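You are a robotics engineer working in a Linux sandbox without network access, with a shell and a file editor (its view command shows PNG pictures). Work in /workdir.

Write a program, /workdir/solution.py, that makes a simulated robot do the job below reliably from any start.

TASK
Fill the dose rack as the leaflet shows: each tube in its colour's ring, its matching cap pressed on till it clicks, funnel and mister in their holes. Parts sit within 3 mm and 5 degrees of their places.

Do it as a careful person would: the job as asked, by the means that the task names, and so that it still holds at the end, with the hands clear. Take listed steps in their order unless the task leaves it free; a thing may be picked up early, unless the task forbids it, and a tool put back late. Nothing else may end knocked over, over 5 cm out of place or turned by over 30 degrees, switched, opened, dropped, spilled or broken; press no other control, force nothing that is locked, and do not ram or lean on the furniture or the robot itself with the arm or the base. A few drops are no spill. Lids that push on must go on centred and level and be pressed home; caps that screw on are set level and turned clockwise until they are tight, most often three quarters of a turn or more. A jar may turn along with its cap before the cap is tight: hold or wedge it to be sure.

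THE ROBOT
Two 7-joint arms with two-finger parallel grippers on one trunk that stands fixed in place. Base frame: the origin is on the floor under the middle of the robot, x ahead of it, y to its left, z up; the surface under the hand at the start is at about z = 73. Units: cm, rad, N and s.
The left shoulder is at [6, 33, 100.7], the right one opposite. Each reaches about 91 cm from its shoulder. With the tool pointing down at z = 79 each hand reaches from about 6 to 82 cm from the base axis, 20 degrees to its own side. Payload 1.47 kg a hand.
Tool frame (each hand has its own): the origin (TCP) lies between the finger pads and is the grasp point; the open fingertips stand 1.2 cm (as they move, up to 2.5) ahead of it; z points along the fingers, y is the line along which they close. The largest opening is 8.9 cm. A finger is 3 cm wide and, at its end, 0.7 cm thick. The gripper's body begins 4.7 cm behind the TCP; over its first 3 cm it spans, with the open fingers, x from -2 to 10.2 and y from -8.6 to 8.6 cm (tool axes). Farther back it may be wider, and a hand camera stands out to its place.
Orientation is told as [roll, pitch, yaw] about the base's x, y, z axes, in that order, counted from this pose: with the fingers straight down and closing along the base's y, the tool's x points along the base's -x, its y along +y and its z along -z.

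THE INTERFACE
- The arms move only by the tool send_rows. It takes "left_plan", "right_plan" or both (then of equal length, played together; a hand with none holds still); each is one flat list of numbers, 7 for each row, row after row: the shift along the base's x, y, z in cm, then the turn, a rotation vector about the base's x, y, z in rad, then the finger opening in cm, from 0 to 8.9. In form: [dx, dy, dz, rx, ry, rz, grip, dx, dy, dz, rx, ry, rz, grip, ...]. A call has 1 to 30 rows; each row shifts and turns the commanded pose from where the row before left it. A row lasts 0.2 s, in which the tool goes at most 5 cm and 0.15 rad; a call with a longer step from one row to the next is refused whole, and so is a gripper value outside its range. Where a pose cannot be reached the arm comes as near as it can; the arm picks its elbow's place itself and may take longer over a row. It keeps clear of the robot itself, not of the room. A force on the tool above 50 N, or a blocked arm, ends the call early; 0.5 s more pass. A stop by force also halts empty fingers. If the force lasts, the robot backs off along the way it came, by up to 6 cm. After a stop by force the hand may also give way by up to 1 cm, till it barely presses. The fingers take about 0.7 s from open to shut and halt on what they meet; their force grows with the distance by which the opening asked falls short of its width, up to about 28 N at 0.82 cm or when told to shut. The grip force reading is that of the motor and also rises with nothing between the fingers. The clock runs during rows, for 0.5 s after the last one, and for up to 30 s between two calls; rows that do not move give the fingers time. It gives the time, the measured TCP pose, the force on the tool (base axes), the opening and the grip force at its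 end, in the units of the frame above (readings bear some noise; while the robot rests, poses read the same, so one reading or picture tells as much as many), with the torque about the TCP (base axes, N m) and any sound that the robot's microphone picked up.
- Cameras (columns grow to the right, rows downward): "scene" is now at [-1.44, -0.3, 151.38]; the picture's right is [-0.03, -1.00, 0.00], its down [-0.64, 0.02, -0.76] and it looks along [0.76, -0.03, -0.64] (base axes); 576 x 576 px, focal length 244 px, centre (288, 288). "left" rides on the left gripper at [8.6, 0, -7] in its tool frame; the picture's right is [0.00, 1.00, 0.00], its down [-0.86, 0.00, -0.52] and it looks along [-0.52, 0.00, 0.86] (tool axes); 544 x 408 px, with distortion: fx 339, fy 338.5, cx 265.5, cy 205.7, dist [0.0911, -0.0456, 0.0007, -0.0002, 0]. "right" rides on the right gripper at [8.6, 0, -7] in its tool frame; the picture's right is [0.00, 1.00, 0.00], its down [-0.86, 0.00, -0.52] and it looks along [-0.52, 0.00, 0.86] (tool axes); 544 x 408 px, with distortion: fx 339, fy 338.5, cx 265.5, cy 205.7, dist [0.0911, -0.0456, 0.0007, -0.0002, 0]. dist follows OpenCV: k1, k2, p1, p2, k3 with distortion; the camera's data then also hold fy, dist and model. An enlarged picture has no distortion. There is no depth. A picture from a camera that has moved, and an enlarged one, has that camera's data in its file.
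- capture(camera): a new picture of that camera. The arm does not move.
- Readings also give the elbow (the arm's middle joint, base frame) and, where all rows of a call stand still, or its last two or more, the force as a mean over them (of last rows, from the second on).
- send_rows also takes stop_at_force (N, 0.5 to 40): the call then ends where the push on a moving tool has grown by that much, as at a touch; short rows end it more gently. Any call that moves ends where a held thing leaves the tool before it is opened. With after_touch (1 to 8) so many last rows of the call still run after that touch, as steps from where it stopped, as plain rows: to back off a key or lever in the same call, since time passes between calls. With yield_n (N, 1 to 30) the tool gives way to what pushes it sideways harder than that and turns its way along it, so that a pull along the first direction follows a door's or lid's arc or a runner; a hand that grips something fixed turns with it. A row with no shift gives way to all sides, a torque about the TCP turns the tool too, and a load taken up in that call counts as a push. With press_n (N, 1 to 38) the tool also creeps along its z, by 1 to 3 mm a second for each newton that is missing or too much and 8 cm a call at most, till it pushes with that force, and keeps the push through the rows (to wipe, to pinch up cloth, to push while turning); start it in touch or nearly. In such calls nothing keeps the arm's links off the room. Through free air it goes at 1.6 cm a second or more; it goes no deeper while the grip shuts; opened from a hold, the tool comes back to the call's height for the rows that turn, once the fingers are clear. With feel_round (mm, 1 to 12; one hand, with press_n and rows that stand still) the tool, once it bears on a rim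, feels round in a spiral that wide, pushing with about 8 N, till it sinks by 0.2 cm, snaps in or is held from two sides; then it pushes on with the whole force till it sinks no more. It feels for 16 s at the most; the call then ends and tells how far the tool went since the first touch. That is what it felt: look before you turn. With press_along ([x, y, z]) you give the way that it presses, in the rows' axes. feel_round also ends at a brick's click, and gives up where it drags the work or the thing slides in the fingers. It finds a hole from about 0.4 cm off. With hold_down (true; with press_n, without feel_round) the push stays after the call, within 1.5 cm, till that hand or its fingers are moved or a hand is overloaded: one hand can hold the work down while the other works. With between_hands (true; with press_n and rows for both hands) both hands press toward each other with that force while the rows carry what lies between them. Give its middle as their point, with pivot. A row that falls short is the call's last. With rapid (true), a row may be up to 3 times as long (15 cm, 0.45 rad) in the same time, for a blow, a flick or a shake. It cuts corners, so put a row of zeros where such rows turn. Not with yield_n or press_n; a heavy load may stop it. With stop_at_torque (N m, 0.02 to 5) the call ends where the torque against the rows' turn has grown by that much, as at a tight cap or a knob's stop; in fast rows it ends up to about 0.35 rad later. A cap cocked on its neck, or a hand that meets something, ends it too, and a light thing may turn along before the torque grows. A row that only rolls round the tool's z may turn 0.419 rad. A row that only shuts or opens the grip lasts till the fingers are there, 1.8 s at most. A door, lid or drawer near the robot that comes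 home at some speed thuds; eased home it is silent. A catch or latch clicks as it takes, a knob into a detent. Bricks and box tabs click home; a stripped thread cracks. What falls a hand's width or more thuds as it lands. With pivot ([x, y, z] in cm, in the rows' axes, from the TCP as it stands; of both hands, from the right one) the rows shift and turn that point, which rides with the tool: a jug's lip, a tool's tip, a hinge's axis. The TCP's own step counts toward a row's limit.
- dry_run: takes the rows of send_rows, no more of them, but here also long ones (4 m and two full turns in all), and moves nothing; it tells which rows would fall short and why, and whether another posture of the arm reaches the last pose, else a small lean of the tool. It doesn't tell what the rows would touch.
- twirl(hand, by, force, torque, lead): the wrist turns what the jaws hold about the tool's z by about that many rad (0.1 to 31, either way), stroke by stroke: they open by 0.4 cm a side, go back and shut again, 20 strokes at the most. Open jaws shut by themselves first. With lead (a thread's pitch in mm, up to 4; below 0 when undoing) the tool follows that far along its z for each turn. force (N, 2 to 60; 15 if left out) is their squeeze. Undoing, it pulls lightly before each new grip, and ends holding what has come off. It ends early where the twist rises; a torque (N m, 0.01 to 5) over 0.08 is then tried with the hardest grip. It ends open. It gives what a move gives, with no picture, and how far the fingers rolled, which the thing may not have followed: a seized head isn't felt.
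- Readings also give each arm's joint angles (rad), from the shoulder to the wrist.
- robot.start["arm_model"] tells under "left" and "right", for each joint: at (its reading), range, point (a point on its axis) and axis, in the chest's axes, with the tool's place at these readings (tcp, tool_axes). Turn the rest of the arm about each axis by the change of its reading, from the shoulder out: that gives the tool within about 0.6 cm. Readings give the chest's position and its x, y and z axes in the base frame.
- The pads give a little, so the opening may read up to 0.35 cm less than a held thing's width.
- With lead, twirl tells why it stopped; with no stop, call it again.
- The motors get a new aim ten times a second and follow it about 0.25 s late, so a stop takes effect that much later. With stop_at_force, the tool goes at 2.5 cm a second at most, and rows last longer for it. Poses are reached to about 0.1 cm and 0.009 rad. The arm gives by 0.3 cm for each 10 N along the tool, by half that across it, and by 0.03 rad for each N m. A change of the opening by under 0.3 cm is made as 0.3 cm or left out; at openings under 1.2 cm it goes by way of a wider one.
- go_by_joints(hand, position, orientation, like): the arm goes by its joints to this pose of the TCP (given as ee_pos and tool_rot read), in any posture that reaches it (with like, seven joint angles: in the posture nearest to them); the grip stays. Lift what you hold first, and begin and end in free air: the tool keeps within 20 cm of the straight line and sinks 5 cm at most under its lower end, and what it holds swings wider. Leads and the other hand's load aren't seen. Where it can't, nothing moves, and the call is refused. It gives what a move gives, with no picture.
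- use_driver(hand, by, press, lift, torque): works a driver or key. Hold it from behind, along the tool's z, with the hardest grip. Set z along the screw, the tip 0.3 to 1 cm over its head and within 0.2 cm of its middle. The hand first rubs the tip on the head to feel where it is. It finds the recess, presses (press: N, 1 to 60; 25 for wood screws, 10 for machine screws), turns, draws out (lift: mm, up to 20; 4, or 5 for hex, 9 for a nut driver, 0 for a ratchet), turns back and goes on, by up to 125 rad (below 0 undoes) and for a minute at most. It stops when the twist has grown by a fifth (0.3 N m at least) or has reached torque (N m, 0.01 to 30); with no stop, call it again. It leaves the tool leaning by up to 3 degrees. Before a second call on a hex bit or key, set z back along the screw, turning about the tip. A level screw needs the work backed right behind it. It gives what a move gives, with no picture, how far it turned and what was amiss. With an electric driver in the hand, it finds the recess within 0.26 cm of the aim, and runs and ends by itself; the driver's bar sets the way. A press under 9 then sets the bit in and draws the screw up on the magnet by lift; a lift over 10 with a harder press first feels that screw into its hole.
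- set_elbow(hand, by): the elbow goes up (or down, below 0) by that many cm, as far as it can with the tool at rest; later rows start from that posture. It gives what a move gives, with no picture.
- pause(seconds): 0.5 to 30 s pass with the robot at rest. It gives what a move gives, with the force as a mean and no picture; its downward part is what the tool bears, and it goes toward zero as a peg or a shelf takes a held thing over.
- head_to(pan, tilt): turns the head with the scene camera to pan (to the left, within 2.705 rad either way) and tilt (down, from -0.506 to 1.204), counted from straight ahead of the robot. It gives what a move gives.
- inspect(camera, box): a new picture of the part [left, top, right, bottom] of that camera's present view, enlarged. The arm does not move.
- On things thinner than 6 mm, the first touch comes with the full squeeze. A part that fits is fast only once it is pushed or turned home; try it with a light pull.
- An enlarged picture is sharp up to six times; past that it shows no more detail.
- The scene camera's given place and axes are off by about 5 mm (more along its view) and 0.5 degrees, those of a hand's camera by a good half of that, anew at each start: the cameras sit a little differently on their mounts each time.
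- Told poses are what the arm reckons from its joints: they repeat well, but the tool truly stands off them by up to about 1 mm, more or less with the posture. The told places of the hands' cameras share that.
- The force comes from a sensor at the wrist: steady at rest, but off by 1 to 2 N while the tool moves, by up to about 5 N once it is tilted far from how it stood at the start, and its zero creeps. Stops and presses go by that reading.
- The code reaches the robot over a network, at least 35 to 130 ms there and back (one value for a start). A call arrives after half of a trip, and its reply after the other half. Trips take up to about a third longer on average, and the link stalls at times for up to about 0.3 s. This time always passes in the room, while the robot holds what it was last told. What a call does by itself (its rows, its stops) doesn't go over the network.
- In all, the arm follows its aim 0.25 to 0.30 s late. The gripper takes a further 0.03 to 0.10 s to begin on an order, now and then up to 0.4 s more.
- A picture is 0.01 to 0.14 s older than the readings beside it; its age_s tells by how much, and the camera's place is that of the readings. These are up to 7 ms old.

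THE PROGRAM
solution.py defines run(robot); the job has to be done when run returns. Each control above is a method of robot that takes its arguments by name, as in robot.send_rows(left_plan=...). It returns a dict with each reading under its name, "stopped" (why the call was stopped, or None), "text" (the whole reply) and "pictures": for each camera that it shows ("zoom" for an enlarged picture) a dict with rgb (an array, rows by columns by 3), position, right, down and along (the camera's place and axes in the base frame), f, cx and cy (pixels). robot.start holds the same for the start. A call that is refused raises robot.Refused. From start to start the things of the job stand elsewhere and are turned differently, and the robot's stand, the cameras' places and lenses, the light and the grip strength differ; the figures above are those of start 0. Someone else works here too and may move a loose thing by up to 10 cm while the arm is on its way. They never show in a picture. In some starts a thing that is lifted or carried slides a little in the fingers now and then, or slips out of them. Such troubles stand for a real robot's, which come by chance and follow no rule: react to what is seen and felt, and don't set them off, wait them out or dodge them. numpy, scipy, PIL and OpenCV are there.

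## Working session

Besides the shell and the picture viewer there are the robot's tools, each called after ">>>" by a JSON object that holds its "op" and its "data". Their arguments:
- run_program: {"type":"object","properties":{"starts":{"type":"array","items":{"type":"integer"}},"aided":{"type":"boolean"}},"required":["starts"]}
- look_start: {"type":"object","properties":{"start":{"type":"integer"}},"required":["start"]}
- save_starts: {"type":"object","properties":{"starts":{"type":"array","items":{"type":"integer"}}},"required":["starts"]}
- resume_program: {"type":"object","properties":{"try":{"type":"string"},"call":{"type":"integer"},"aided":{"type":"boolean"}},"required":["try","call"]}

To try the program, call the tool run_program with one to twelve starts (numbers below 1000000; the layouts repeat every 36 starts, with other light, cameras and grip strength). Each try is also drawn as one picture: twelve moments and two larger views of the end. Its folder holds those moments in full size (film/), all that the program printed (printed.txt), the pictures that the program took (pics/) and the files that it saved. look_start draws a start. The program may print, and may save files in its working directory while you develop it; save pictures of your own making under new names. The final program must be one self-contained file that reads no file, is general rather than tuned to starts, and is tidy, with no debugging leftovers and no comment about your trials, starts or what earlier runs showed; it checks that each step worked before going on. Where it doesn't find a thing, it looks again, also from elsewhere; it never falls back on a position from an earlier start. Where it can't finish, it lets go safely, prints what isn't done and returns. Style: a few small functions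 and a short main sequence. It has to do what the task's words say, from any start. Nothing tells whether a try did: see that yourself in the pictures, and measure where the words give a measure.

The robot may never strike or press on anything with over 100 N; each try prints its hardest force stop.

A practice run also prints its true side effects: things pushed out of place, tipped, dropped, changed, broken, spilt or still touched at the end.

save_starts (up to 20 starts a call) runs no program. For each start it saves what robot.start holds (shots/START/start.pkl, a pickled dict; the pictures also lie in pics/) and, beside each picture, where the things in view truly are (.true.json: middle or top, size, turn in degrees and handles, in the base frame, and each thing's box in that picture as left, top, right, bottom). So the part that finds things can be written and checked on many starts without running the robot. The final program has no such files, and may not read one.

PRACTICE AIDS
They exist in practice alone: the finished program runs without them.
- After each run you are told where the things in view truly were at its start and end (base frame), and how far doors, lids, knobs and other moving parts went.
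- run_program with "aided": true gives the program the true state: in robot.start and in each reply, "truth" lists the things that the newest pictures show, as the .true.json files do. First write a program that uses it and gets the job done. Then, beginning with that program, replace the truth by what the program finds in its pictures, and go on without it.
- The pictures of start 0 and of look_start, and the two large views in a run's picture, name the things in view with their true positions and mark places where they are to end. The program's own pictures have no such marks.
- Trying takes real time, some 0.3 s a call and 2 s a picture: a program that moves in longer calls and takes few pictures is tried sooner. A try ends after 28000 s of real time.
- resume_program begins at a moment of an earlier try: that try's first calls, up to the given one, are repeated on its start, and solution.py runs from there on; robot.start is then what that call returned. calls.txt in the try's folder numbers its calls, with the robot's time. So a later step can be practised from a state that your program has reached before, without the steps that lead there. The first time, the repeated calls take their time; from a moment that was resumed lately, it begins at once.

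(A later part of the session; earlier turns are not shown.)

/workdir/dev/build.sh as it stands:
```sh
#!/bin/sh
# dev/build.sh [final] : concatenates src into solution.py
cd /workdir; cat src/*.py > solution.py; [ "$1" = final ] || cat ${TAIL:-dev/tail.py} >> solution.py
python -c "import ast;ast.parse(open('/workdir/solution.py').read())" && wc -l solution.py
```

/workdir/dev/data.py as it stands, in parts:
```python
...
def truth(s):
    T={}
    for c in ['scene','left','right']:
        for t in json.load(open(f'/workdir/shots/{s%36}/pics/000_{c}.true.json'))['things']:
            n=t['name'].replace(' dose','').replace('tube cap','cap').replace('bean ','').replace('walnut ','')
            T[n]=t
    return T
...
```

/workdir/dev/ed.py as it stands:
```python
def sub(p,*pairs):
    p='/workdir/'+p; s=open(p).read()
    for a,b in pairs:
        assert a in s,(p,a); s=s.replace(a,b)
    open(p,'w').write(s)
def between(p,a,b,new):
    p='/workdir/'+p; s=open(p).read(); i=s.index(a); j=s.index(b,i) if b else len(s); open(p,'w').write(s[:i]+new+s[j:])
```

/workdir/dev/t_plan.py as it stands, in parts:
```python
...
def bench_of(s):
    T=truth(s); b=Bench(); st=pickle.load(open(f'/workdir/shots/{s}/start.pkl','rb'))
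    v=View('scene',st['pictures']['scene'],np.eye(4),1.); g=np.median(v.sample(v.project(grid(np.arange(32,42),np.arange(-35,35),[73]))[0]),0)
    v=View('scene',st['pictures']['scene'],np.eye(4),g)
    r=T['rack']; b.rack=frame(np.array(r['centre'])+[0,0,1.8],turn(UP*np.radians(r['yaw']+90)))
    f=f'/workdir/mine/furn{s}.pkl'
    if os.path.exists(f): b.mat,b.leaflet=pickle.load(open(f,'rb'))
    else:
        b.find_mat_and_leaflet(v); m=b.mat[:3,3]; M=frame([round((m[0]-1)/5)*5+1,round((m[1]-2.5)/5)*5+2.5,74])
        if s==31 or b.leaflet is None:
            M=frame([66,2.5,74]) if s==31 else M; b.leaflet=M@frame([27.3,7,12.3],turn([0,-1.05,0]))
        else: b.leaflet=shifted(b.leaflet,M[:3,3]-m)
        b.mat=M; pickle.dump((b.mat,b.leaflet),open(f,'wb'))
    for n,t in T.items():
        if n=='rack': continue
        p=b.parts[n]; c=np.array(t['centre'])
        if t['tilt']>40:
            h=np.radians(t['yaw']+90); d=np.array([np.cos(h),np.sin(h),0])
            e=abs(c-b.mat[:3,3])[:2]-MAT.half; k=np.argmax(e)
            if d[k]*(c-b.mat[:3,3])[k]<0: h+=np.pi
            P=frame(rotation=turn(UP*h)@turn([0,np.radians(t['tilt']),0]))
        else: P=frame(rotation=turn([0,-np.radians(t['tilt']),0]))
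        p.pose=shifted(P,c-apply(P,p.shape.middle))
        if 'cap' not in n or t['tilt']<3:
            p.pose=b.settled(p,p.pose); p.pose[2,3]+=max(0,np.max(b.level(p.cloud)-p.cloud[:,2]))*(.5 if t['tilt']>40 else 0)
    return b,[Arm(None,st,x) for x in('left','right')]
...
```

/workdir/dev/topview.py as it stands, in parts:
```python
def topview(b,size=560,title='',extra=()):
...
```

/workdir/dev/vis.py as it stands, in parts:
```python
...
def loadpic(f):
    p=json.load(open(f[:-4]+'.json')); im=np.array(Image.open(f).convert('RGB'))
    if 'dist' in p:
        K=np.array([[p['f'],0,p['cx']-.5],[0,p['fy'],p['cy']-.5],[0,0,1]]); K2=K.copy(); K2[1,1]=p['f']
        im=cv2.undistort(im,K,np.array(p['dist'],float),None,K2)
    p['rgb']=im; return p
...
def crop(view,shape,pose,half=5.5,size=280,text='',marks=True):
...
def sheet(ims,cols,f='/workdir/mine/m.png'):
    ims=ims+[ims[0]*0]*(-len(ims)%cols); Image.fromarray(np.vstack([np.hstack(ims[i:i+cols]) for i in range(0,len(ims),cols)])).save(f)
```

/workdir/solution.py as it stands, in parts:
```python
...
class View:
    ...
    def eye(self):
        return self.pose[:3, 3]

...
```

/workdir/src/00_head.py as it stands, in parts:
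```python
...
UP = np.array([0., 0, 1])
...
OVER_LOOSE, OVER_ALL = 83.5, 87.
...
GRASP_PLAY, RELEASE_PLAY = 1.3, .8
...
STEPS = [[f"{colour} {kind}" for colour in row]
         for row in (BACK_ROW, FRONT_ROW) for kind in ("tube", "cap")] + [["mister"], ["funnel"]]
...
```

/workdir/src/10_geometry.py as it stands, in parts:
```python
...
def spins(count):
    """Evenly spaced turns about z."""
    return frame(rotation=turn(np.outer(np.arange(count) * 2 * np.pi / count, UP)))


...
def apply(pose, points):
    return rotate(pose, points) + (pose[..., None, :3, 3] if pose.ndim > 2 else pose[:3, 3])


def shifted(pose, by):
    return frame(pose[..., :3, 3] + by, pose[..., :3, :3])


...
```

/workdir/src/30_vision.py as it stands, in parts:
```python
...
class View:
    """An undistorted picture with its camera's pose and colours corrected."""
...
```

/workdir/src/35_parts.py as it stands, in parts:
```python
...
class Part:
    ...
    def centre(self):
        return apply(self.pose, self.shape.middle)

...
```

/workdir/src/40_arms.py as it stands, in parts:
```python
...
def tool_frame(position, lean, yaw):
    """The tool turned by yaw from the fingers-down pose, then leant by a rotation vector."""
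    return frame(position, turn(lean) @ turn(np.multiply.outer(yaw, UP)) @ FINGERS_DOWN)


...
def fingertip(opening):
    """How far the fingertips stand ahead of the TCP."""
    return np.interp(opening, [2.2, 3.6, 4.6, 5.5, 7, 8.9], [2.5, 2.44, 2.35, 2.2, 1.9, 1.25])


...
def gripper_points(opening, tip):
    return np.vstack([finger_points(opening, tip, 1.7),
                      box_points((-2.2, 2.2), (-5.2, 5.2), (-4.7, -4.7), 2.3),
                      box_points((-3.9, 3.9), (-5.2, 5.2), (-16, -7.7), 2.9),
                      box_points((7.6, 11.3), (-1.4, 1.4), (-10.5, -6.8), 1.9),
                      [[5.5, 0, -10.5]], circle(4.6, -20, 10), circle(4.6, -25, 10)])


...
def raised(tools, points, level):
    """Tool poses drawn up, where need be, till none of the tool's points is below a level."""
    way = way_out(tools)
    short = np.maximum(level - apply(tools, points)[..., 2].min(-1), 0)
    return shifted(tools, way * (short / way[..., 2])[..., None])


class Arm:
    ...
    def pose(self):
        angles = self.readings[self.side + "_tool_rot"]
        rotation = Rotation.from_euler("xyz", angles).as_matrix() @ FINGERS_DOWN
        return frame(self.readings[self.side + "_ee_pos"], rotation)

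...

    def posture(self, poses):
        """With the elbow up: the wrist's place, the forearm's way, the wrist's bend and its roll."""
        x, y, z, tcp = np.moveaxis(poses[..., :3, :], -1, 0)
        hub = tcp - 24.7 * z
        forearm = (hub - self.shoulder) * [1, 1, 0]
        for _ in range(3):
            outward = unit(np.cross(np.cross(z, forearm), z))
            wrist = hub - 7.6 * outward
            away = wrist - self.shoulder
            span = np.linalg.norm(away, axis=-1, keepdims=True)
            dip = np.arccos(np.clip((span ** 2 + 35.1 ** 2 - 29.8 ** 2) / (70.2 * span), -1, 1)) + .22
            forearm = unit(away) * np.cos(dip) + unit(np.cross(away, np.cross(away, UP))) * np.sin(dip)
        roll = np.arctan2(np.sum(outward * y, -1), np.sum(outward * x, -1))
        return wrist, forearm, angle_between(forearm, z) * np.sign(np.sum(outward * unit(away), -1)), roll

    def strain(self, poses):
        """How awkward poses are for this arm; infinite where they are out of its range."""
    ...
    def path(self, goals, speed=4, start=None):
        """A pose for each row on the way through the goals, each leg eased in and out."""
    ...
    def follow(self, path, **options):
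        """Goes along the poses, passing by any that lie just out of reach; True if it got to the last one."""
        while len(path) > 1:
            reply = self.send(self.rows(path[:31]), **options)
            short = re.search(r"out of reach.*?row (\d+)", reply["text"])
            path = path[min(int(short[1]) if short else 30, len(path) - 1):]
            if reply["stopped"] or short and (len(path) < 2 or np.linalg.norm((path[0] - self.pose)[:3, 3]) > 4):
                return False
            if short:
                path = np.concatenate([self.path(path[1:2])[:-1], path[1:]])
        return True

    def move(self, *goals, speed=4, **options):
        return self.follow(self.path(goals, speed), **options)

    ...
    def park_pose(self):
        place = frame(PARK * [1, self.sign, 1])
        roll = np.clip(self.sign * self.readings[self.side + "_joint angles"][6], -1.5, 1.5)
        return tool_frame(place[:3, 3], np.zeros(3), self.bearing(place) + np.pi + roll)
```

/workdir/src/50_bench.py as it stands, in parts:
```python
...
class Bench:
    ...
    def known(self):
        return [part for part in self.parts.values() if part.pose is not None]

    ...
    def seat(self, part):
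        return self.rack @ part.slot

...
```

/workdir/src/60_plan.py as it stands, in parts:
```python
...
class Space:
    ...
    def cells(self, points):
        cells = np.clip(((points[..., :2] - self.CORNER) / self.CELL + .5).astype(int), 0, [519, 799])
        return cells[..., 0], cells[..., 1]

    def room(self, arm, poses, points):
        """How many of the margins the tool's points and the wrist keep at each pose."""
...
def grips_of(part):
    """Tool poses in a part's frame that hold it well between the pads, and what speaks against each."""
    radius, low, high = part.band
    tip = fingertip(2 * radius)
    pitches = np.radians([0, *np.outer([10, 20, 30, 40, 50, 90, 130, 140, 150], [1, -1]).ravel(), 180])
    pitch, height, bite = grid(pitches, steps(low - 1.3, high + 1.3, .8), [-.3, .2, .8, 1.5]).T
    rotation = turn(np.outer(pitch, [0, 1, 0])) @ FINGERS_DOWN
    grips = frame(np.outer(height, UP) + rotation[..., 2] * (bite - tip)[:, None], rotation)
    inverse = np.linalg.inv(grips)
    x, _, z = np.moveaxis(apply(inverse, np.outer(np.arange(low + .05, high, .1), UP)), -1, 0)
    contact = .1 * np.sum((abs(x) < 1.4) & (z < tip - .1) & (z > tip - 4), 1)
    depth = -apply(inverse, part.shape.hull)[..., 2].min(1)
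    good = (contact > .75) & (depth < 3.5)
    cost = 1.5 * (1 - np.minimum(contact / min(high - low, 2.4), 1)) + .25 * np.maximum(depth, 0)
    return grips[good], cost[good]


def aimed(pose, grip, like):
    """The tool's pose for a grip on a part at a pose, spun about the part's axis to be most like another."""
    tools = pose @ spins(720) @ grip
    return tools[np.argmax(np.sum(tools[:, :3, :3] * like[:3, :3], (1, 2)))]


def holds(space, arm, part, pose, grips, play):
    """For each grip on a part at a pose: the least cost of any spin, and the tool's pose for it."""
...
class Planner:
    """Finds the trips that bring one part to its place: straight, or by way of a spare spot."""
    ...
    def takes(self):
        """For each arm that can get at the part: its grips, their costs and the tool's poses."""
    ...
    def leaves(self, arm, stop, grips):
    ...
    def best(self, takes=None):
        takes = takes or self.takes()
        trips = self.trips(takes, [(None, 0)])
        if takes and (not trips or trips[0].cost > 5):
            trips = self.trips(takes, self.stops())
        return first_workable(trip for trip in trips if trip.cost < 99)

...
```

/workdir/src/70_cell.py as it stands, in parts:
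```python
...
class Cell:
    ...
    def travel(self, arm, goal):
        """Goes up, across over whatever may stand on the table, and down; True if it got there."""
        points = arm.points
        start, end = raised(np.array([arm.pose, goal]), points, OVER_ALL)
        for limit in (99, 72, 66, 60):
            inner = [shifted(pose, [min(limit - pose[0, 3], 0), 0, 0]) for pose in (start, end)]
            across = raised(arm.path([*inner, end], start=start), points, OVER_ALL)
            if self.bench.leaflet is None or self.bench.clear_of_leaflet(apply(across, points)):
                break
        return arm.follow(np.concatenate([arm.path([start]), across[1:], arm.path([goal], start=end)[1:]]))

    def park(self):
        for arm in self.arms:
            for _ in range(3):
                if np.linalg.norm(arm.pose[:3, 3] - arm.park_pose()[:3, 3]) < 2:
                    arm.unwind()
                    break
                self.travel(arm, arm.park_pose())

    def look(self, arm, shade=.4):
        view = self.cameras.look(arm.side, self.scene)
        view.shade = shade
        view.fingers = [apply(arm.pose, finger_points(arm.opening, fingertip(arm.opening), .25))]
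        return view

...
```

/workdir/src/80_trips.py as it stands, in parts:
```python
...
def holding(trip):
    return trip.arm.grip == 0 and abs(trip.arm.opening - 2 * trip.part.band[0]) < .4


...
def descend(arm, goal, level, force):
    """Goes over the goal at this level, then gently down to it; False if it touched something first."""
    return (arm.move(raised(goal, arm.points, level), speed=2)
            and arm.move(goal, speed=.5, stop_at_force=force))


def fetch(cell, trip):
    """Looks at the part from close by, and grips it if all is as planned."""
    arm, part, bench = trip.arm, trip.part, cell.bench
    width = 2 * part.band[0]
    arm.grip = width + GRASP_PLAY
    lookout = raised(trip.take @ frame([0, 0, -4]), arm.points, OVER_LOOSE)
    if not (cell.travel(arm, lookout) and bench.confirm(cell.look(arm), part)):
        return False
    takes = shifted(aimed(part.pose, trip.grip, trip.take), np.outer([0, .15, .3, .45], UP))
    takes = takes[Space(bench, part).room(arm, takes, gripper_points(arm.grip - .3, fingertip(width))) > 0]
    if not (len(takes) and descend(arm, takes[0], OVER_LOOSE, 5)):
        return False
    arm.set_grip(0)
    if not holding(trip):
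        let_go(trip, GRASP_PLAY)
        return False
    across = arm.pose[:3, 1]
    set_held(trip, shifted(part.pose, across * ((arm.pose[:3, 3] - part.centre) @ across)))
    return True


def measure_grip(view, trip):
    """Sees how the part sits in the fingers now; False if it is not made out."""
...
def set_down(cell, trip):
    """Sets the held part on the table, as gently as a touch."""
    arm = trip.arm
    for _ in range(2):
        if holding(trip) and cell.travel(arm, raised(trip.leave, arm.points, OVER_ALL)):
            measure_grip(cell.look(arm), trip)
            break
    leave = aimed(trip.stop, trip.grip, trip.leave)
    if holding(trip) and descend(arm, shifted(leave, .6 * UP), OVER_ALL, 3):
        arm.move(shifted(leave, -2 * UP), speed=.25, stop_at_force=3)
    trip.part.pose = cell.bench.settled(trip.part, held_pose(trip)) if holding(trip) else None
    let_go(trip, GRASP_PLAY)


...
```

```bash
cd /workdir; python - <<'EOF'
exec(open('/workdir/dev/ed.py').read())
sub('src/40_arms.py',('''True if it got to the last one."""''','''False if it had to stop."""'''),
('''or short and (len(path) < 2 or np.linalg.norm((path[0] - self.pose)[:3, 3]) > 4):''','''or short and not self.is_at(path[0], 4):'''),
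('''    def posture(self''','''    def is_at(self, pose, tolerance):
        return np.linalg.norm((pose - self.pose)[:3, 3]) < tolerance

    def posture(self'''))
sub('src/70_cell.py',("if np.linalg.norm(arm.pose[:3, 3] - arm.park_pose()[:3, 3]) < 2:","if arm.is_at(arm.park_pose(), 2):"),("True if it got there.","False if it had to stop."))
sub('src/80_trips.py',('''    return (arm.move(raised(goal, arm.points, level), speed=2)
            and arm.move(goal, speed=.5, stop_at_force=force))''','''    arm.move(raised(goal, arm.points, level), speed=2)
    return arm.move(goal, speed=.5, stop_at_force=force)'''),
("descend(arm, takes[0], OVER_LOOSE, 5)):","descend(arm, takes[0], OVER_LOOSE, 5) and arm.is_at(takes[0], .4)):"),
('''    for _ in range(2):
        if holding(trip) and cell.travel(arm, raised(trip.leave, arm.points, OVER_ALL)):
            measure_grip(cell.look(arm), trip)
            break
    leave = aimed(trip.stop, trip.grip, trip.leave)
    if holding(trip) and descend(arm, shifted(leave, .6 * UP), OVER_ALL, 3):
        arm.move(shifted(leave, -2 * UP), speed=.25, stop_at_force=3)
''','''    if holding(trip) and cell.travel(arm, raised(trip.leave, arm.points, OVER_ALL)):
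        measure_grip(cell.look(arm), trip)
    leave = aimed(trip.stop, trip.grip, trip.leave)
    if holding(trip) and descend(arm, shifted(leave, .6 * UP), OVER_ALL, 3):
        arm.move(shifted(arm.pose, -6 * UP), speed=.25, stop_at_force=3)
'''))
EOF
dev/build.sh; sed -n '/def follow/,/return True/p' src/40_arms.py
```

```text
1612 solution.py
    def follow(self, path, **options):
        """Goes along the poses, passing by any that lie just out of reach; False if it had to stop."""
        while len(path) > 1:
            reply = self.send(self.rows(path[:31]), **options)
            short = re.search(r"out of reach.*?row (\d+)", reply["text"])
            path = path[min(int(short[1]) if short else 30, len(path) - 1):]
            if reply["stopped"] or short and not self.is_at(path[0], 4):
                return False
            if short:
                path = np.concatenate([self.path(path[1:2])[:-1], path[1:]])
        return True
```

```bash
cd /workdir; (timeout 570 python dev/t_plan.py 1 2 4 5 7 8 12 13 16 18 > /tmp/p1.txt 2>&1 &); timeout 570 python dev/t_plan.py 19 20 21 25 26 27 28 30 31 33 > /tmp/p2.txt 2>&1; cat /tmp/p1.txt /tmp/p2.txt | cut -c1-420
```

```text
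11s 1: | mister l c17.2 b-130->spot[43. 13.]t90 | mister r c7.1 b50->spot[41. 16.]t0
7s 2: | mister r c3.9 b-40
9s 4: | mister l c8.7 b50->spot[41.  3.]t0
19s 5: | blue tube r c7.7 b-90->spot[33.  4.]t90 CLEAR | purple tube r c14.9 b130->spot[31. 22.]t90 | purple tube r c5.2 b-50->spot[35. 20.]t0 | blue tube r c3.8 b-40
11s 7: | white tube l c6.0 b-90->spot[ 30. -14.]t90 | white tube l c3.4 b-50 | green tube l c9.3 b90->spot[ 30. -14.]t90 | green tube l c4.6 b-40
5s 8: | white tube l c3.2 b-40 FAIL['blue cap']
6s 12: | white tube l c3.5 b-50
19s 13: | blue tube r c2.8 b10->spot[40.  0.]t0 CLEAR | orange tube r c13.4 b130->spot[ 42. -22.]t90 | orange tube r c5.2 b-40
6s 16: | green tube l c3.8 b-50
10s 18: | white tube l c3.1 b-40 | green tube l c11.5 b140->spot[33. -4.]t90 | green tube l c3.8 b-40 | funnel r c5.7 b50->spot[35.  0.]t0
6s 19: | white tube l c4.0 b-50
13s 20: | blue tube r c7.6 b-90->spot[33.  4.]t90 | blue tube r c3.8 b-40 | red tube r c8.8 b-90->spot[33.  4.]t90 | red tube r c4.5 b-40 | funnel r c0.0 b-0 ORDER! FAIL['mister']
17s 21: | purple tube r c15.6 b130->spot[31. 32.]t90 | purple tube r c5.9 b50->spot[35. 30.]t0 | mister l c6.5 b-50->spot[38.  8.]t0
15s 25: | blue tube r c15.6 b140->spot[37. -4.]t90 | blue tube r c6.7 b50->spot[35.  0.]t0
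6s 26:
9s 27: | green tube l c12.2 b130->spot[ 34. -13.]t90 | green tube l c3.3 b-50 | funnel r c6.9 b-90->spot[35. -7.]t72 | funnel r c3.5 b-20
29s 28: | purple tube r c11.0 b130->spot[36.  4.]t90 | purple tube r c4.4 b-40 | blue tube r c11.5 b130->spot[36.  4.]t90 | blue tube r c4.4 b-40 | mister l c9.6 b90->spot[36. -3.]t90 | mister l c7.0 b-50->spot[38.  0.]t0
6s 30: | green tube l c3.8 b-50
8s 31: | green tube l c4.8 b-50 | pink tube r c3.3 b-40 | red tube r c3.5 b-30 | funnel r c3.6 b-20 ORDER! FAIL['mister']
11s 33: | purple tube r c14.3 b-130->spot[30. 20.]t90 | purple tube r c3.9 b-40
```

```bash
cd /workdir; cat dev/topview.py; cat > /tmp/g.py <<'EOF'
exec(open('/workdir/dev/t_plan.py').read().split('if __name__')[0])
ims=[]
for s,n in((8,'blue cap'),(20,'mister'),(31,'mister')):
    b,arms=bench_of(s); T=truth(s); print(s,n,T[n],b.parts[n].pose[:3,2].round(2),b.parts[n].centre.round(1),'mat',b.mat[:3,3],'leaflet',b.leaflet[:3,3].round(1),'rack',b.rack[:3,3])
    p=loadpic(f'/workdir/shots/{s}/pics/000_scene.png') if glob.glob(f'/workdir/shots/{s}/pics/000_scene.png') else None
    st=pickle.load(open(f'/workdir/shots/{s}/start.pkl','rb')); v=View('scene',st['pictures']['scene'],np.eye(4),130.)
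    ims.append(crop(v,b.parts[n].shape,b.parts[n].pose,25,450,f'{s}',False))
sheet(ims,3)
EOF
python /tmp/g.py
```

```text
def topview(b,size=560,title='',extra=()):
    k=size/100.; im=np.full((int(size*.72),size,3),70,np.uint8)
    def px(p): p=np.atleast_2d(p); return np.c_[(50-p[:,1])*k,(95-p[:,0])*k].astype(np.int32)
    for pose,sh,c in((b.mat,MAT,(190,160,110)),(b.leaflet,LEAFLET,(230,230,230)),(b.rack,RACK,(110,60,40))):
        cv2.fillConvexPoly(im,cv2.convexHull(px(apply(pose,sh.hull))),c)
    for q in px(apply(b.mat,MAT_STUDS)): cv2.circle(im,tuple(q),1,(0,0,0),-1)
    C=dict(white=(255,255,255),orange=(255,130,0),purple=(160,60,220),green=(0,170,0),pink=(255,150,190),blue=(40,80,255),yellow=(255,230,0),red=(230,0,0),mister=(120,60,0),funnel=(150,150,170))
    for p in b.known():
        h=cv2.convexHull(px(p.cloud)); cv2.fillConvexPoly(im,h,C[p.name.split()[0]]); cv2.polylines(im,[h],True,(0,0,0) if 'cap' not in p.name else (90,90,90),2 if 'cap' not in p.name else 1)
        if p.pose[2,2]<.9: cv2.circle(im,tuple(px(p.pose[:3,3])[0]),3,(0,0,0),-1)
    for pts in extra:
        for q in px(pts): cv2.circle(im,tuple(q),1,(0,255,255),-1)
    cv2.putText(im,title,(4,16),0,.55,(0,255,255),1,cv2.LINE_AA); return im
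8 blue cap {'name': 'blue tube cap', 'centre': [41.0, 4.4, 74.0], 'size': [3.8, 3.8, 2.0], 'yaw': 126.0, 'tilt': 0, 'foot_top_z': [73.0, 75.0], 'box': [483, 57, 538, 105]} [0. 0. 1.] [41.   4.4 74. ] mat [ 60.60241392 -12.72310985  73.99073233] leaflet [ 88.7 -12.8  86. ] rack [ 56.5 -12.5  77.5]
20 mister {'name': 'bean mister', 'centre': [80.8, 34.0, 74.1], 'size': [2.2, 2.2, 7.6], 'yaw': -90.0, 'tilt': 90, 'foot_top_z': [72.7, 75.5]} [1. 0. 0.] [80.8 34.  74. ] mat [60.61892319  2.14179318 73.9940933 ] leaflet [88.1  9.6 85.9] rack [56.5  2.5 77.5]
31 mister {'name': 'bean mister', 'centre': [86.8, 24.2, 77.8], 'size': [2.2, 2.2, 7.6], 'yaw': 64.0, 'tilt': 0, 'foot_top_z': [74.0, 81.6], 'box': [540, 361, 547, 377]} [0. 0. 1.] [86.8 24.2 76.8] mat [66.   2.5 74. ] leaflet [93.3  9.5 86.3] rack [60.9 -3.7 77.1]
```

```bash
cd /workdir; cat > /tmp/g.py <<'EOF'
exec(open('/workdir/dev/t_plan.py').read().split('if __name__')[0]); exec(open('/workdir/dev/topview.py').read())
ims=[]
for s,n in((8,'blue cap'),(20,'mister'),(31,'mister')):
    b,arms=bench_of(s); ims.append(topview(b,500,str(s)))
    for name in sum(STEPS,[]):
        if name==n: break
        p=b.parts[name]; p.placed=True; p.pose=b.seat(p)
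    P=Planner(b,arms,b.parts[n]); tk=P.takes(); print(s,[(a.side,len(g),c.min().round(1)) for a,g,c,t in tk],[ (a.side,np.isfinite(P.leaves(a,None,P.grips)[0]).sum()) for a in arms])
    print({k:(v['centre'],v['tilt']) for k,v in truth(s).items() if v['centre'][0]>80})
sheet(ims,3)
EOF
python /tmp/g.py
```

```text
8 [('left', 26, np.float64(0.3)), ('right', 26, np.float64(0.0))] [('left', np.int64(43)), ('right', np.int64(55))]
{}
20 [] [('left', np.int64(72)), ('right', np.int64(72))]
{'red tube': ([82.4, -15.5, 74.8], 90), 'blue tube': ([82.1, -22.3, 74.8], 90), 'mister': ([80.8, 34.0, 74.1], 90)}
31 [] [('left', np.int64(2)), ('right', np.int64(46))]
{'red tube': ([84.3, -18.2, 78.2], 0), 'yellow tube': ([80.2, 0.4, 78.2], 0), 'pink tube': ([85.1, -7.1, 78.2], 0), 'mister': ([86.8, 24.2, 77.8], 0)}
```

>>> {"op": "look_start", "data": {"start": 31}}

```text
time: 0.0
left_ee_pos: [42.85, 17.42, 105.14]
left_tool_rot: [-0.002, 0.0, 0.0]
left_ft_force: [0.0, 0.0, 0.0]
left_torque: [0.0, 0.0, 0.0]
left_opening: 8.88
left_grasp_force: 0.1
left_joint angles: [0.689, -0.278, -0.251, 2.075, -0.07, 1.335, -2.679]
left_elbow: [4.39, 36.0, 130.3]
right_ee_pos: [39.5, -24.17, 105.47]
right_tool_rot: [-0.001, 0.0, 0.0]
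right_ft_force: [0.0, 0.0, 0.0]
right_torque: [0.0, 0.0, 0.0]
right_opening: 8.88
right_grasp_force: 0.0
right_joint angles: [1.312, -0.7, -0.759, 2.196, -0.461, 1.503, -2.423]
right_elbow: [5.39, -49.3, 125.59]
chest position: [0.0, 0.01, 100.71]
chest axes: [[1.0, 0.0004, 0.0], [-0.0004, 1.0, 0.0], [0.0, 0.0, 1.0]]
head pan, tilt: [-0.127, 0.833]
pictures: runs/012_start31/pics/000_scene.png, runs/012_start31/pics/000_right.png, runs/012_start31/pics/000_left.png
```

View /workdir/mine/m.png

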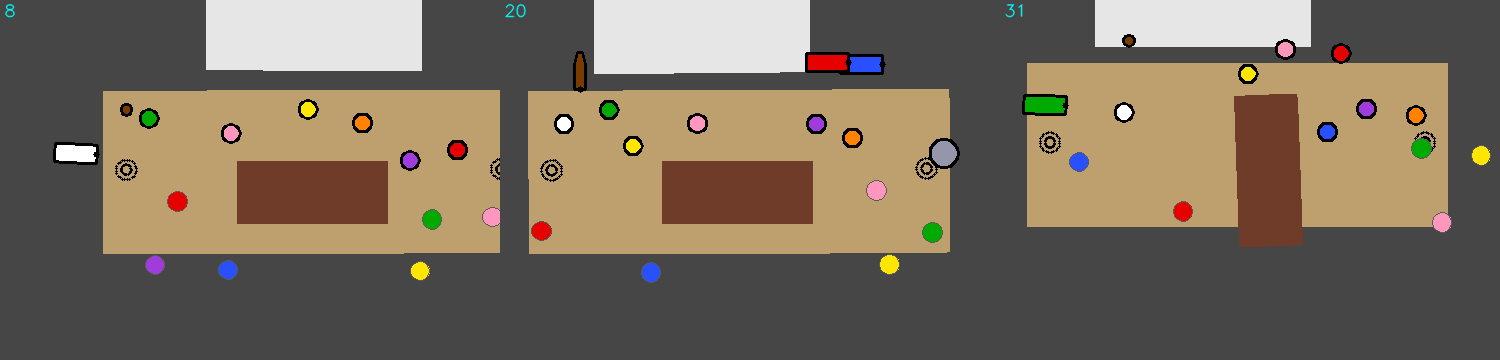

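View /workdir/runs/012_start31/pics/000_scene.png

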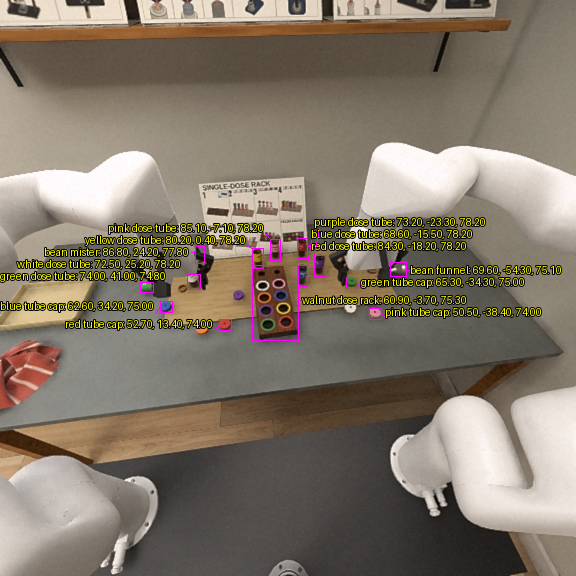

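```bash
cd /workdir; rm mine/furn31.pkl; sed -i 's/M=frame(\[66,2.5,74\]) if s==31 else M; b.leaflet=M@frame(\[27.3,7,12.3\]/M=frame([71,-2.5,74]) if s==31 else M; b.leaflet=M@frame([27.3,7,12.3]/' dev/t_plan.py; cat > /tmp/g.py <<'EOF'
exec(open('/workdir/dev/t_plan.py').read().split('if __name__')[0])
b,arms=bench_of(8); n='blue cap'
for name in sum(STEPS,[]):
    if name==n: break
    p=b.parts[name]; p.placed=True; p.pose=b.seat(p)
P=Planner(b,arms,b.parts[n]); G=P.grips; beta=np.degrees(np.arctan2(-G[:,0,2],-G[:,2,2])); tipz=apply(G,[[0,0,2.41]])[:,0]
for a in arms:
    c1=holds(P.space,a,P.part,P.part.pose,G,GRASP_PLAY)[0]; c2=P.leaves(a,None,G)[0]
    for i in np.where((abs(beta)<11)&(np.isfinite(c1)|np.isfinite(c2)))[0]: print(a.side,beta[i].round(),tipz[i],c1[i].round(1),c2[i].round(1),P.grip_costs[i].round(1))
    break
print(P.best())
EOF
python /tmp/g.py | cut -c1-150 | head -40
```

```text
left -0.0 [ 0.      0.     -0.2752] inf 2.5 0.0
left -0.0 [ 0.      0.     -0.7752] inf 2.5 0.1
left -0.0 [ 0.      0.     -1.3752] inf 2.5 0.2
left -0.0 [0.     0.     0.5008] 0.4 2.5 0.0
left -0.0 [0.     0.     0.0008] inf 2.5 0.0
left -0.0 [ 0.      0.     -0.5992] inf 2.5 0.1
left -0.0 [ 0.      0.     -1.2992] inf 2.5 0.2
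left -0.0 [0.     0.     0.7768] 0.3 2.6 0.2
left -0.0 [0.     0.     0.1768] inf 2.5 0.0
left -0.0 [ 0.      0.     -0.5232] inf 2.5 0.0
left -0.0 [0.     0.     0.9528] 0.3 2.6 0.3
left -0.0 [0.     0.     0.2528] 1.1 2.5 0.0
left -0.0 [0.     0.     1.0288] 0.3 2.6 0.4
left 10.0 [ 0.05292796  0.         -0.2798306 ] inf 2.9 0.0
left 10.0 [0.05292796 0.         0.4961694 ] 1.0 2.9 0.0
left 10.0 [-0.03389612  0.          0.00376553] inf 2.9 0.0
left 10.0 [-0.03389612  0.          0.77976553] 0.3 2.9 0.2
left 10.0 [-0.13808503  0.          0.96488087] 0.2 2.9 0.3
left 10.0 [-0.25963876  0.          1.05151545] 0.2 2.9 0.4
left -10.0 [-0.05292796  0.          0.4961694 ] 0.7 2.9 0.0
left -10.0 [0.03389612 0.         0.00376553] inf 3.0 0.0
left -10.0 [0.03389612 0.         0.77976553] 0.0 3.0 0.2
left -10.0 [0.13808503 0.         0.96488087] 0.1 2.9 0.3
left -10.0 [0.25963876 0.         1.05151545] 0.1 2.9 0.4
Trip(cost=np.float64(2.547668594381658), arm=<__main__.Arm object at 0x7fec3d1e8f50>, part=Part(name='blue cap', shape=<__main__.Lathe object at 0x7fe
       [ 0. ,  1. ,  0. ,  0.2],
       [ 0. ,  0. ,  1. ,  5.5],
       [ 0. ,  0. ,  0. ,  1. ]]), sunk=0.7, pose=array([[ 1. ,  0. ,  0. , 41. ],
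       [ 0. ,  1. ,  0. ,  4.4],
       [ 0. ,  0. ,  1. , 73. ],
       [ 0. ,  0. ,  0. ,  1. ]]), placed=False, trips=0, searches=0, failures=[]), grip=array([[-1.    ,  0.    ,  0.    ,  0.    ],
       [ 0.    ,  1.    ,  0.    ,  0.    ],
       [ 0.    ,  0.    , -1.    ,  2.9108],
       [ 0.    ,  0.    ,  0.    ,  1.    ]]), take=array([[ 1.0000000e+00, -1.2246468e-16,  0.0000000e+00,  4.1000000e+01],
       [-1.2246468e-16, -1.0000000e+00,  0.0000000e+00,  4.4000000e+00],
       [ 0.0000000e+00,  0.0000000e+00, -1.0000000e+00,  7.5910800e+01],
       [ 0.0000000e+00,  0.0000000e+00,  0.0000000e+00,  1.0000000e+00]]), leave=array([[  0.70710678,  -0.70710678,   0.        ,  53.5       ],
       [ -0.70710678,  -0.70710678,   0.        , -12.3       ],
       [  0.        ,   0.        ,  -1.        ,  85.9108    ],
       [  0.        ,   0.        ,   0.        ,   1.        ]]), stop=None)
```

```bash
cd /workdir; cat > /tmp/g.py <<'EOF'
exec(open('/workdir/dev/t_plan.py').read().split('if __name__')[0])
b,arms=bench_of(20); n='mister'
for name in sum(STEPS,[]):
    if name==n: break
    p=b.parts[name]; p.placed=True; p.pose=b.seat(p)
P=Planner(b,arms,b.parts[n]); G=P.grips; a=arms[0]; part=P.part; print(part.pose.round(2)); print(apply(b.leaflet,[[-15.3,21.5,0],[15.3,21.5,0]]))
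tools=(part.pose@spins(48)@G[:,None]).reshape(-1,4,4); c=a.strain(tools)+a.strain(shifted(tools,8*UP))/2; tools=tools[np.isfinite(c)]; print(len(tools))
pts=gripper_points(2*part.band[0]+GRASP_PLAY,fingertip(2*part.band[0])); W=apply(tools,pts); h=P.space.maps[0][P.space.cells(W)]; bad=W[...,2]<=h
o=np.argsort(bad.sum(1))[:8]
for i in o: print(tools[i,:3,3].round(1),tools[i,:3,2].round(2),tools[i,:3,0].round(2),bad[i].sum(),pts[bad[i]].round(1).tolist()[:3],W[i][bad[i]].round(1).tolist()[:3],h[i][bad[i]].round(1)[:3], P.space.room(a,tools[i:i+1],pts[:1]))
EOF
python /tmp/g.py | cut -c1-300 | head -40
```

```text
[[ 0.    0.    1.   77.04]
 [ 0.    1.    0.   34.  ]
 [-1.    0.    0.   74.05]
 [ 0.    0.    0.    1.  ]]
[[80.39311919 31.07039273 72.57786218]
 [95.43194825 31.17858075 99.22710074]]
578
[78.9 34.5 75.8] [ 0.77 -0.17 -0.62] [0.64 0.2  0.74] 2 [[-1.6, -1.7, 2.5], [-1.6, -2.4, 2.5]] [[79.8, 35.4, 72.6], [79.8, 36.1, 72.5]] [73.2 73.2] [3]
[79.7 34.5 75.8] [ 0.77 -0.17 -0.62] [0.64 0.2  0.74] 2 [[-1.6, -1.7, 2.5], [-1.6, -2.4, 2.5]] [[80.6, 35.4, 72.6], [80.6, 36.1, 72.5]] [73.2 73.2] [3]
[78.9 33.8 75.8] [ 0.77  0.08 -0.64] [ 0.64 -0.1   0.76] 3 [[-1.6, 1.7, 2.5], [-1.6, 2.4, 2.5], [1.6, 2.4, 2.5]] [[79.8, 32.4, 72.8], [79.8, 31.7, 72.7], [81.8, 31.4, 75.1]] [73.2 73.2 75.4] [3]
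[77.7 34.8 76. ] [ 0.64 -0.29 -0.71] [0.77 0.25 0.59] 3 [[-1.6, -1.7, 2.5], [-1.6, -2.4, 2.5], [-0.8, -3.1, 1.6]] [[78.2, 35.3, 72.7], [78.2, 36.0, 72.4], [78.1, 37.0, 73.2]] [73.2 73.2 73.2] [3]
[80.  34.8 76. ] [ 0.64 -0.29 -0.71] [0.77 0.25 0.59] 3 [[-1.6, -1.7, 2.5], [-1.6, -2.4, 2.5], [-0.8, -3.1, 1.6]] [[80.4, 35.3, 72.7], [80.4, 36.0, 72.4], [80.4, 37.0, 73.2]] [73.2 73.2 73.2] [3]
[78.5 34.8 76. ] [ 0.64 -0.29 -0.71] [0.77 0.25 0.59] 3 [[-1.6, -1.7, 2.5], [-1.6, -2.4, 2.5], [-0.8, -3.1, 1.6]] [[78.9, 35.3, 72.7], [78.9, 36.0, 72.4], [78.9, 37.0, 73.2]] [73.2 73.2 73.2] [3]
[79.3 34.8 76. ] [ 0.64 -0.29 -0.71] [0.77 0.25 0.59] 3 [[-1.6, -1.7, 2.5], [-1.6, -2.4, 2.5], [-0.8, -3.1, 1.6]] [[79.7, 35.3, 72.7], [79.7, 36.0, 72.4], [79.7, 37.0, 73.2]] [73.2 73.2 73.2] [3]
[77.7 33.2 76. ] [ 0.64  0.29 -0.71] [ 0.77 -0.25  0.59] 3 [[-1.6, 1.7, 2.5], [-1.6, 2.4, 2.5], [-0.8, 3.1, 1.6]] [[78.2, 32.7, 72.7], [78.2, 32.0, 72.4], [78.1, 31.0, 73.2]] [73.2 73.2 73.2] [3]
```

```bash
cd /workdir; cat >> /tmp/g.py <<'EOF'
print()
for lean in (20,30,40,50,55):
  for yaw in (0,np.pi):
    t=tool_frame(np.array([78.,34,76]),np.array([0,-np.radians(lean),0]),np.array(yaw)); w,f,bend,roll=a.posture(t); print(lean,round(yaw,1),t[:3,2].round(2),'span',np.linalg.norm(w-a.shoulder).round(1),'bend',bend.round(2),'roll',roll.round(2),a.strain(t).round(1),a.strain(shifted(t,8*UP)).round(1))
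EOF
python /tmp/g.py | cut -c1-300 | tail -10
```

```text
20 0 [ 0.34  0.   -0.94] span 56.6 bend 0.46 roll 3.12 inf inf
20 3.1 [ 0.34  0.   -0.94] span 56.6 bend 0.46 roll -0.02 0.4 0.2
30 0 [ 0.5   0.   -0.87] span 53.6 bend 0.15 roll 3.1 inf inf
30 3.1 [ 0.5   0.   -0.87] span 53.6 bend 0.15 roll -0.04 inf 1.1
40 0 [ 0.64  0.   -0.77] span 51.4 bend 0.15 roll 3.12 inf inf
40 3.1 [ 0.64  0.   -0.77] span 51.4 bend 0.15 roll -0.02 inf inf
50 0 [ 0.77  0.   -0.64] span 53.6 bend -0.27 roll 1.74 inf inf
50 3.1 [ 0.77  0.   -0.64] span 53.6 bend -0.27 roll -1.4 inf 1.5
55 0 [ 0.82  0.   -0.57] span 56.3 bend -0.16 roll 0.07 inf inf
55 3.1 [ 0.82  0.   -0.57] span 56.3 bend -0.16 roll -3.07 inf inf
```

```bash
cd /workdir; sed -i 's/\[10, 20, 30, 40, 50, 90, 130, 140, 150\]/[10, 20, 30, 40, 50, 65, 75, 90, 105, 115, 130, 145]/' src/60_plan.py; (timeout 570 python dev/t_plan.py 1 2 4 5 7 13 18 > /tmp/p1.txt 2>&1 &); timeout 570 python dev/t_plan.py 20 21 25 27 28 31 33 > /tmp/p2.txt 2>&1; cat /tmp/p1.txt /tmp/p2.txt | cut -c1-420
```

```text
13s 1: | mister l c13.0 b115->spot[43. 20.]t90 | mister l c7.5 b-50->spot[41. 16.]t0
6s 2: | mister r c3.9 b-40
9s 4: | mister l c8.7 b50->spot[41.  3.]t0
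15s 5: | purple tube r c8.8 b105->spot[33.  4.]t90 | purple tube r c3.9 b-40 | blue tube r c7.7 b-90->spot[33.  4.]t90 | blue tube r c3.8 b-40
15s 7: | white tube l c6.0 b-90->spot[ 30. -14.]t90 | white tube l c3.4 b-50 | green tube l c7.9 b105->spot[ 28. -13.]t90 | green tube l c4.6 b-40
17s 13: | orange tube r c9.8 b115->spot[36.  2.]t90 | orange tube r c4.5 b-40
12s 18: | white tube l c3.1 b-40 | green tube l c7.0 b105->spot[33. -4.]t90 | green tube l c3.8 b-40 | funnel r c5.2 b75->spot[34.  2.]t72
22s 20: | blue tube r c7.6 b-90->spot[33.  4.]t90 | blue tube r c3.8 b-40 | red tube r c8.8 b-90->spot[33.  4.]t90 | red tube r c4.5 b-40 | mister l c11.6 b105->spot[33. -3.]t90 | mister l c7.4 b-50->spot[35.  0.]t0
13s 21: | purple tube r c7.8 b105->spot[31. 32.]t90 | purple tube r c3.9 b-50 | mister l c6.5 b-50->spot[38.  8.]t0
16s 25: | pink cap l c2.5 b-0 ORDER! | yellow cap r c2.9 b-0 ORDER! | red cap l c2.8 b-0 ORDER! | mister l c0.9 b-0 ORDER! | funnel r c0.1 b-10 ORDER! FAIL['blue tube', 'blue cap']
11s 27: | green tube l c7.5 b115->spot[ 33. -11.]t90 | green tube l c3.6 b-40 | funnel r c6.9 b-90->spot[35. -7.]t72 | funnel r c3.5 b-20
24s 28: | purple tube r c8.6 b115->spot[36.  4.]t90 | purple tube r c3.9 b-50 | blue tube r c8.0 b115->spot[36.  4.]t90 | blue tube r c3.6 b-40 | mister l c9.6 b90->spot[36. -3.]t90 | mister l c7.0 b-50->spot[38.  0.]t0
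9s 31: | green tube l c4.7 b-50 | pink tube r c3.2 b-40 | red tube r c3.5 b-30 | mister l c6.4 b-40->spot[41. 16.]t0 | funnel r c5.4 b-20
10s 33: | purple tube r c7.8 b105->spot[28. 19.]t90 | purple tube r c3.2 b-40
```

```bash
cd /workdir; sed -i 's/105, 115, 130, 145\]/105, 115, 130, 140, 150]/' src/60_plan.py; cat > /tmp/g.py <<'EOF'
exec(open('/workdir/dev/t_plan.py').read().split('if __name__')[0])
b,arms=bench_of(25); n='blue tube'
for name in sum(STEPS,[]):
    if name==n: break
    p=b.parts[name]; p.placed=True; p.pose=b.seat(p)
P=Planner(b,arms,b.parts[n]); G=P.grips; a=arms[1]; part=P.part; print(part.pose.round(2)); print(apply(b.leaflet,[[-15.3,21.5,0],[-15.3,-21.5,0]]))
print([(p.name,p.centre.round()) for p in b.known() if not p.placed])
tools=(part.pose@spins(48)@G[:,None]).reshape(-1,4,4); c=a.strain(tools)+a.strain(shifted(tools,8*UP))/2; tools=tools[np.isfinite(c)]; c=c[np.isfinite(c)]; print(len(tools))
pts=gripper_points(2*part.band[0]+GRASP_PLAY,fingertip(2*part.band[0])); W=apply(tools,pts); h=P.space.maps[0][P.space.cells(W)]; bad=W[...,2]<=h
o=np.argsort(bad.sum(1)+.1*c)[:14]
for i in o: print(tools[i,:3,3].round(1),tools[i,:3,2].round(2),tools[i,:3,0].round(2),c[i].round(1),bad[i].sum(),W[i][bad[i]].round(1).tolist()[:2],h[i][bad[i]].round(1)[:2], P.space.room(a,tools[i:i+1],pts[:1]))
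EOF
python /tmp/g.py | cut -c1-300 | head -40
```

```text
[[  0.    -0.09   1.    77.82]
 [  0.     1.     0.09 -13.77]
 [ -1.     0.     0.    74.78]
 [  0.     0.     0.     1.  ]]
[[ 78.21252505  31.76504541  73.18678891]
 [ 79.2048157  -11.22349915  73.16690138]]
[('pink cap', array([ 41., -18.,  74.])), ('blue tube', array([ 82., -13.,  75.])), ('blue cap', array([50., 39., 75.])), ('yellow tube', array([67., 17., 78.])), ('yellow cap', array([ 50., -33.,  75.])), ('red tube', array([ 67., -11.,  78.])), ('red cap', array([57., 24., 75.])), ('mister', array
1254
[ 78.4 -14.5  76.8] [ 0.23  0.39 -0.89] [ 0.97 -0.01  0.24] 0.4 1 [[77.7, -16.5, 73.0]] [73.2] [3]
[ 77.9 -14.   76.8] [ 0.41  0.15 -0.9 ] [0.91 0.02 0.42] 1.0 1 [[80.1, -11.2, 75.6]] [75.9] [3]
[ 78.3 -14.   76.9] [ 0.25  0.15 -0.96] [0.97 0.05 0.26] 0.3 2 [[80.2, -11.1, 75.3], [80.1, -10.5, 75.4]] [75.9 75.9] [3]
[ 78.3 -14.3  76.9] [ 0.24  0.27 -0.93] [0.97 0.02 0.25] 0.3 2 [[80.2, -11.2, 75.6], [80.2, -10.6, 75.8]] [75.9 75.9] [3]
[ 79.1 -13.9  76.9] [ 0.25  0.15 -0.96] [0.97 0.05 0.26] 0.5 2 [[81.0, -11.1, 75.3], [80.9, -10.4, 75.4]] [76.4 76.9] [3]
[ 79.1 -14.2  76.9] [ 0.24  0.27 -0.93] [0.97 0.02 0.25] 0.5 2 [[81.0, -11.2, 75.6], [80.9, -10.5, 75.8]] [76.9 76.9] [3]
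[ 78.7 -13.7  76.8] [ 0.42  0.04 -0.91] [0.9  0.08 0.42] 0.7 2 [[80.9, -11.0, 75.3], [80.9, -10.3, 75.3]] [76.4 76.4] [3]
[ 78.2 -13.7  76.3] [ 0.42  0.04 -0.91] [0.9  0.08 0.42] 0.8 2 [[80.4, -11.1, 74.7], [80.3, -10.4, 74.7]] [75.9 75.9] [3]
[ 78.7 -14.   76.8] [ 0.41  0.15 -0.9 ] [0.91 0.02 0.42] 0.9 2 [[80.9, -11.1, 75.6], [80.9, -10.4, 75.7]] [76.4 76.4] [3]
[ 78.  -14.3  76.7] [ 0.4   0.27 -0.88] [ 0.91 -0.03  0.41] 1.1 2 [[77.8, -16.6, 73.2], [80.2, -11.3, 75.9]] [73.2 75.9] [3]
[ 77.5 -13.6  76.5] [ 0.77 -0.02 -0.64] [0.63 0.16 0.76] 2.6 2 [[66.8, -11.4, 79.9], [68.9, -11.5, 78.1]] [82.6 82.6] [3]
[ 77.7 -14.2  76.3] [ 0.24  0.27 -0.93] [0.97 0.02 0.25] 0.3 3 [[77.0, -15.9, 73.0], [76.7, -17.0, 74.1]] [74.2 74.2] [3]
[ 78.3 -13.7  76.9] [ 0.26  0.02 -0.97] [0.96 0.08 0.26] 0.4 3 [[80.2, -11.1, 75.0], [80.1, -10.4, 75.0]] [75.4 75.9] [3]
[ 79.1 -13.7  76.9] [ 0.26  0.02 -0.97] [0.96 0.08 0.26] 0.6 3 [[81.0, -11.0, 75.0], [80.9, -10.3, 75.0]] [76.4 76.9] [3]
```

```bash
cd /workdir; dev/build.sh
```

```text
1612 solution.py
```

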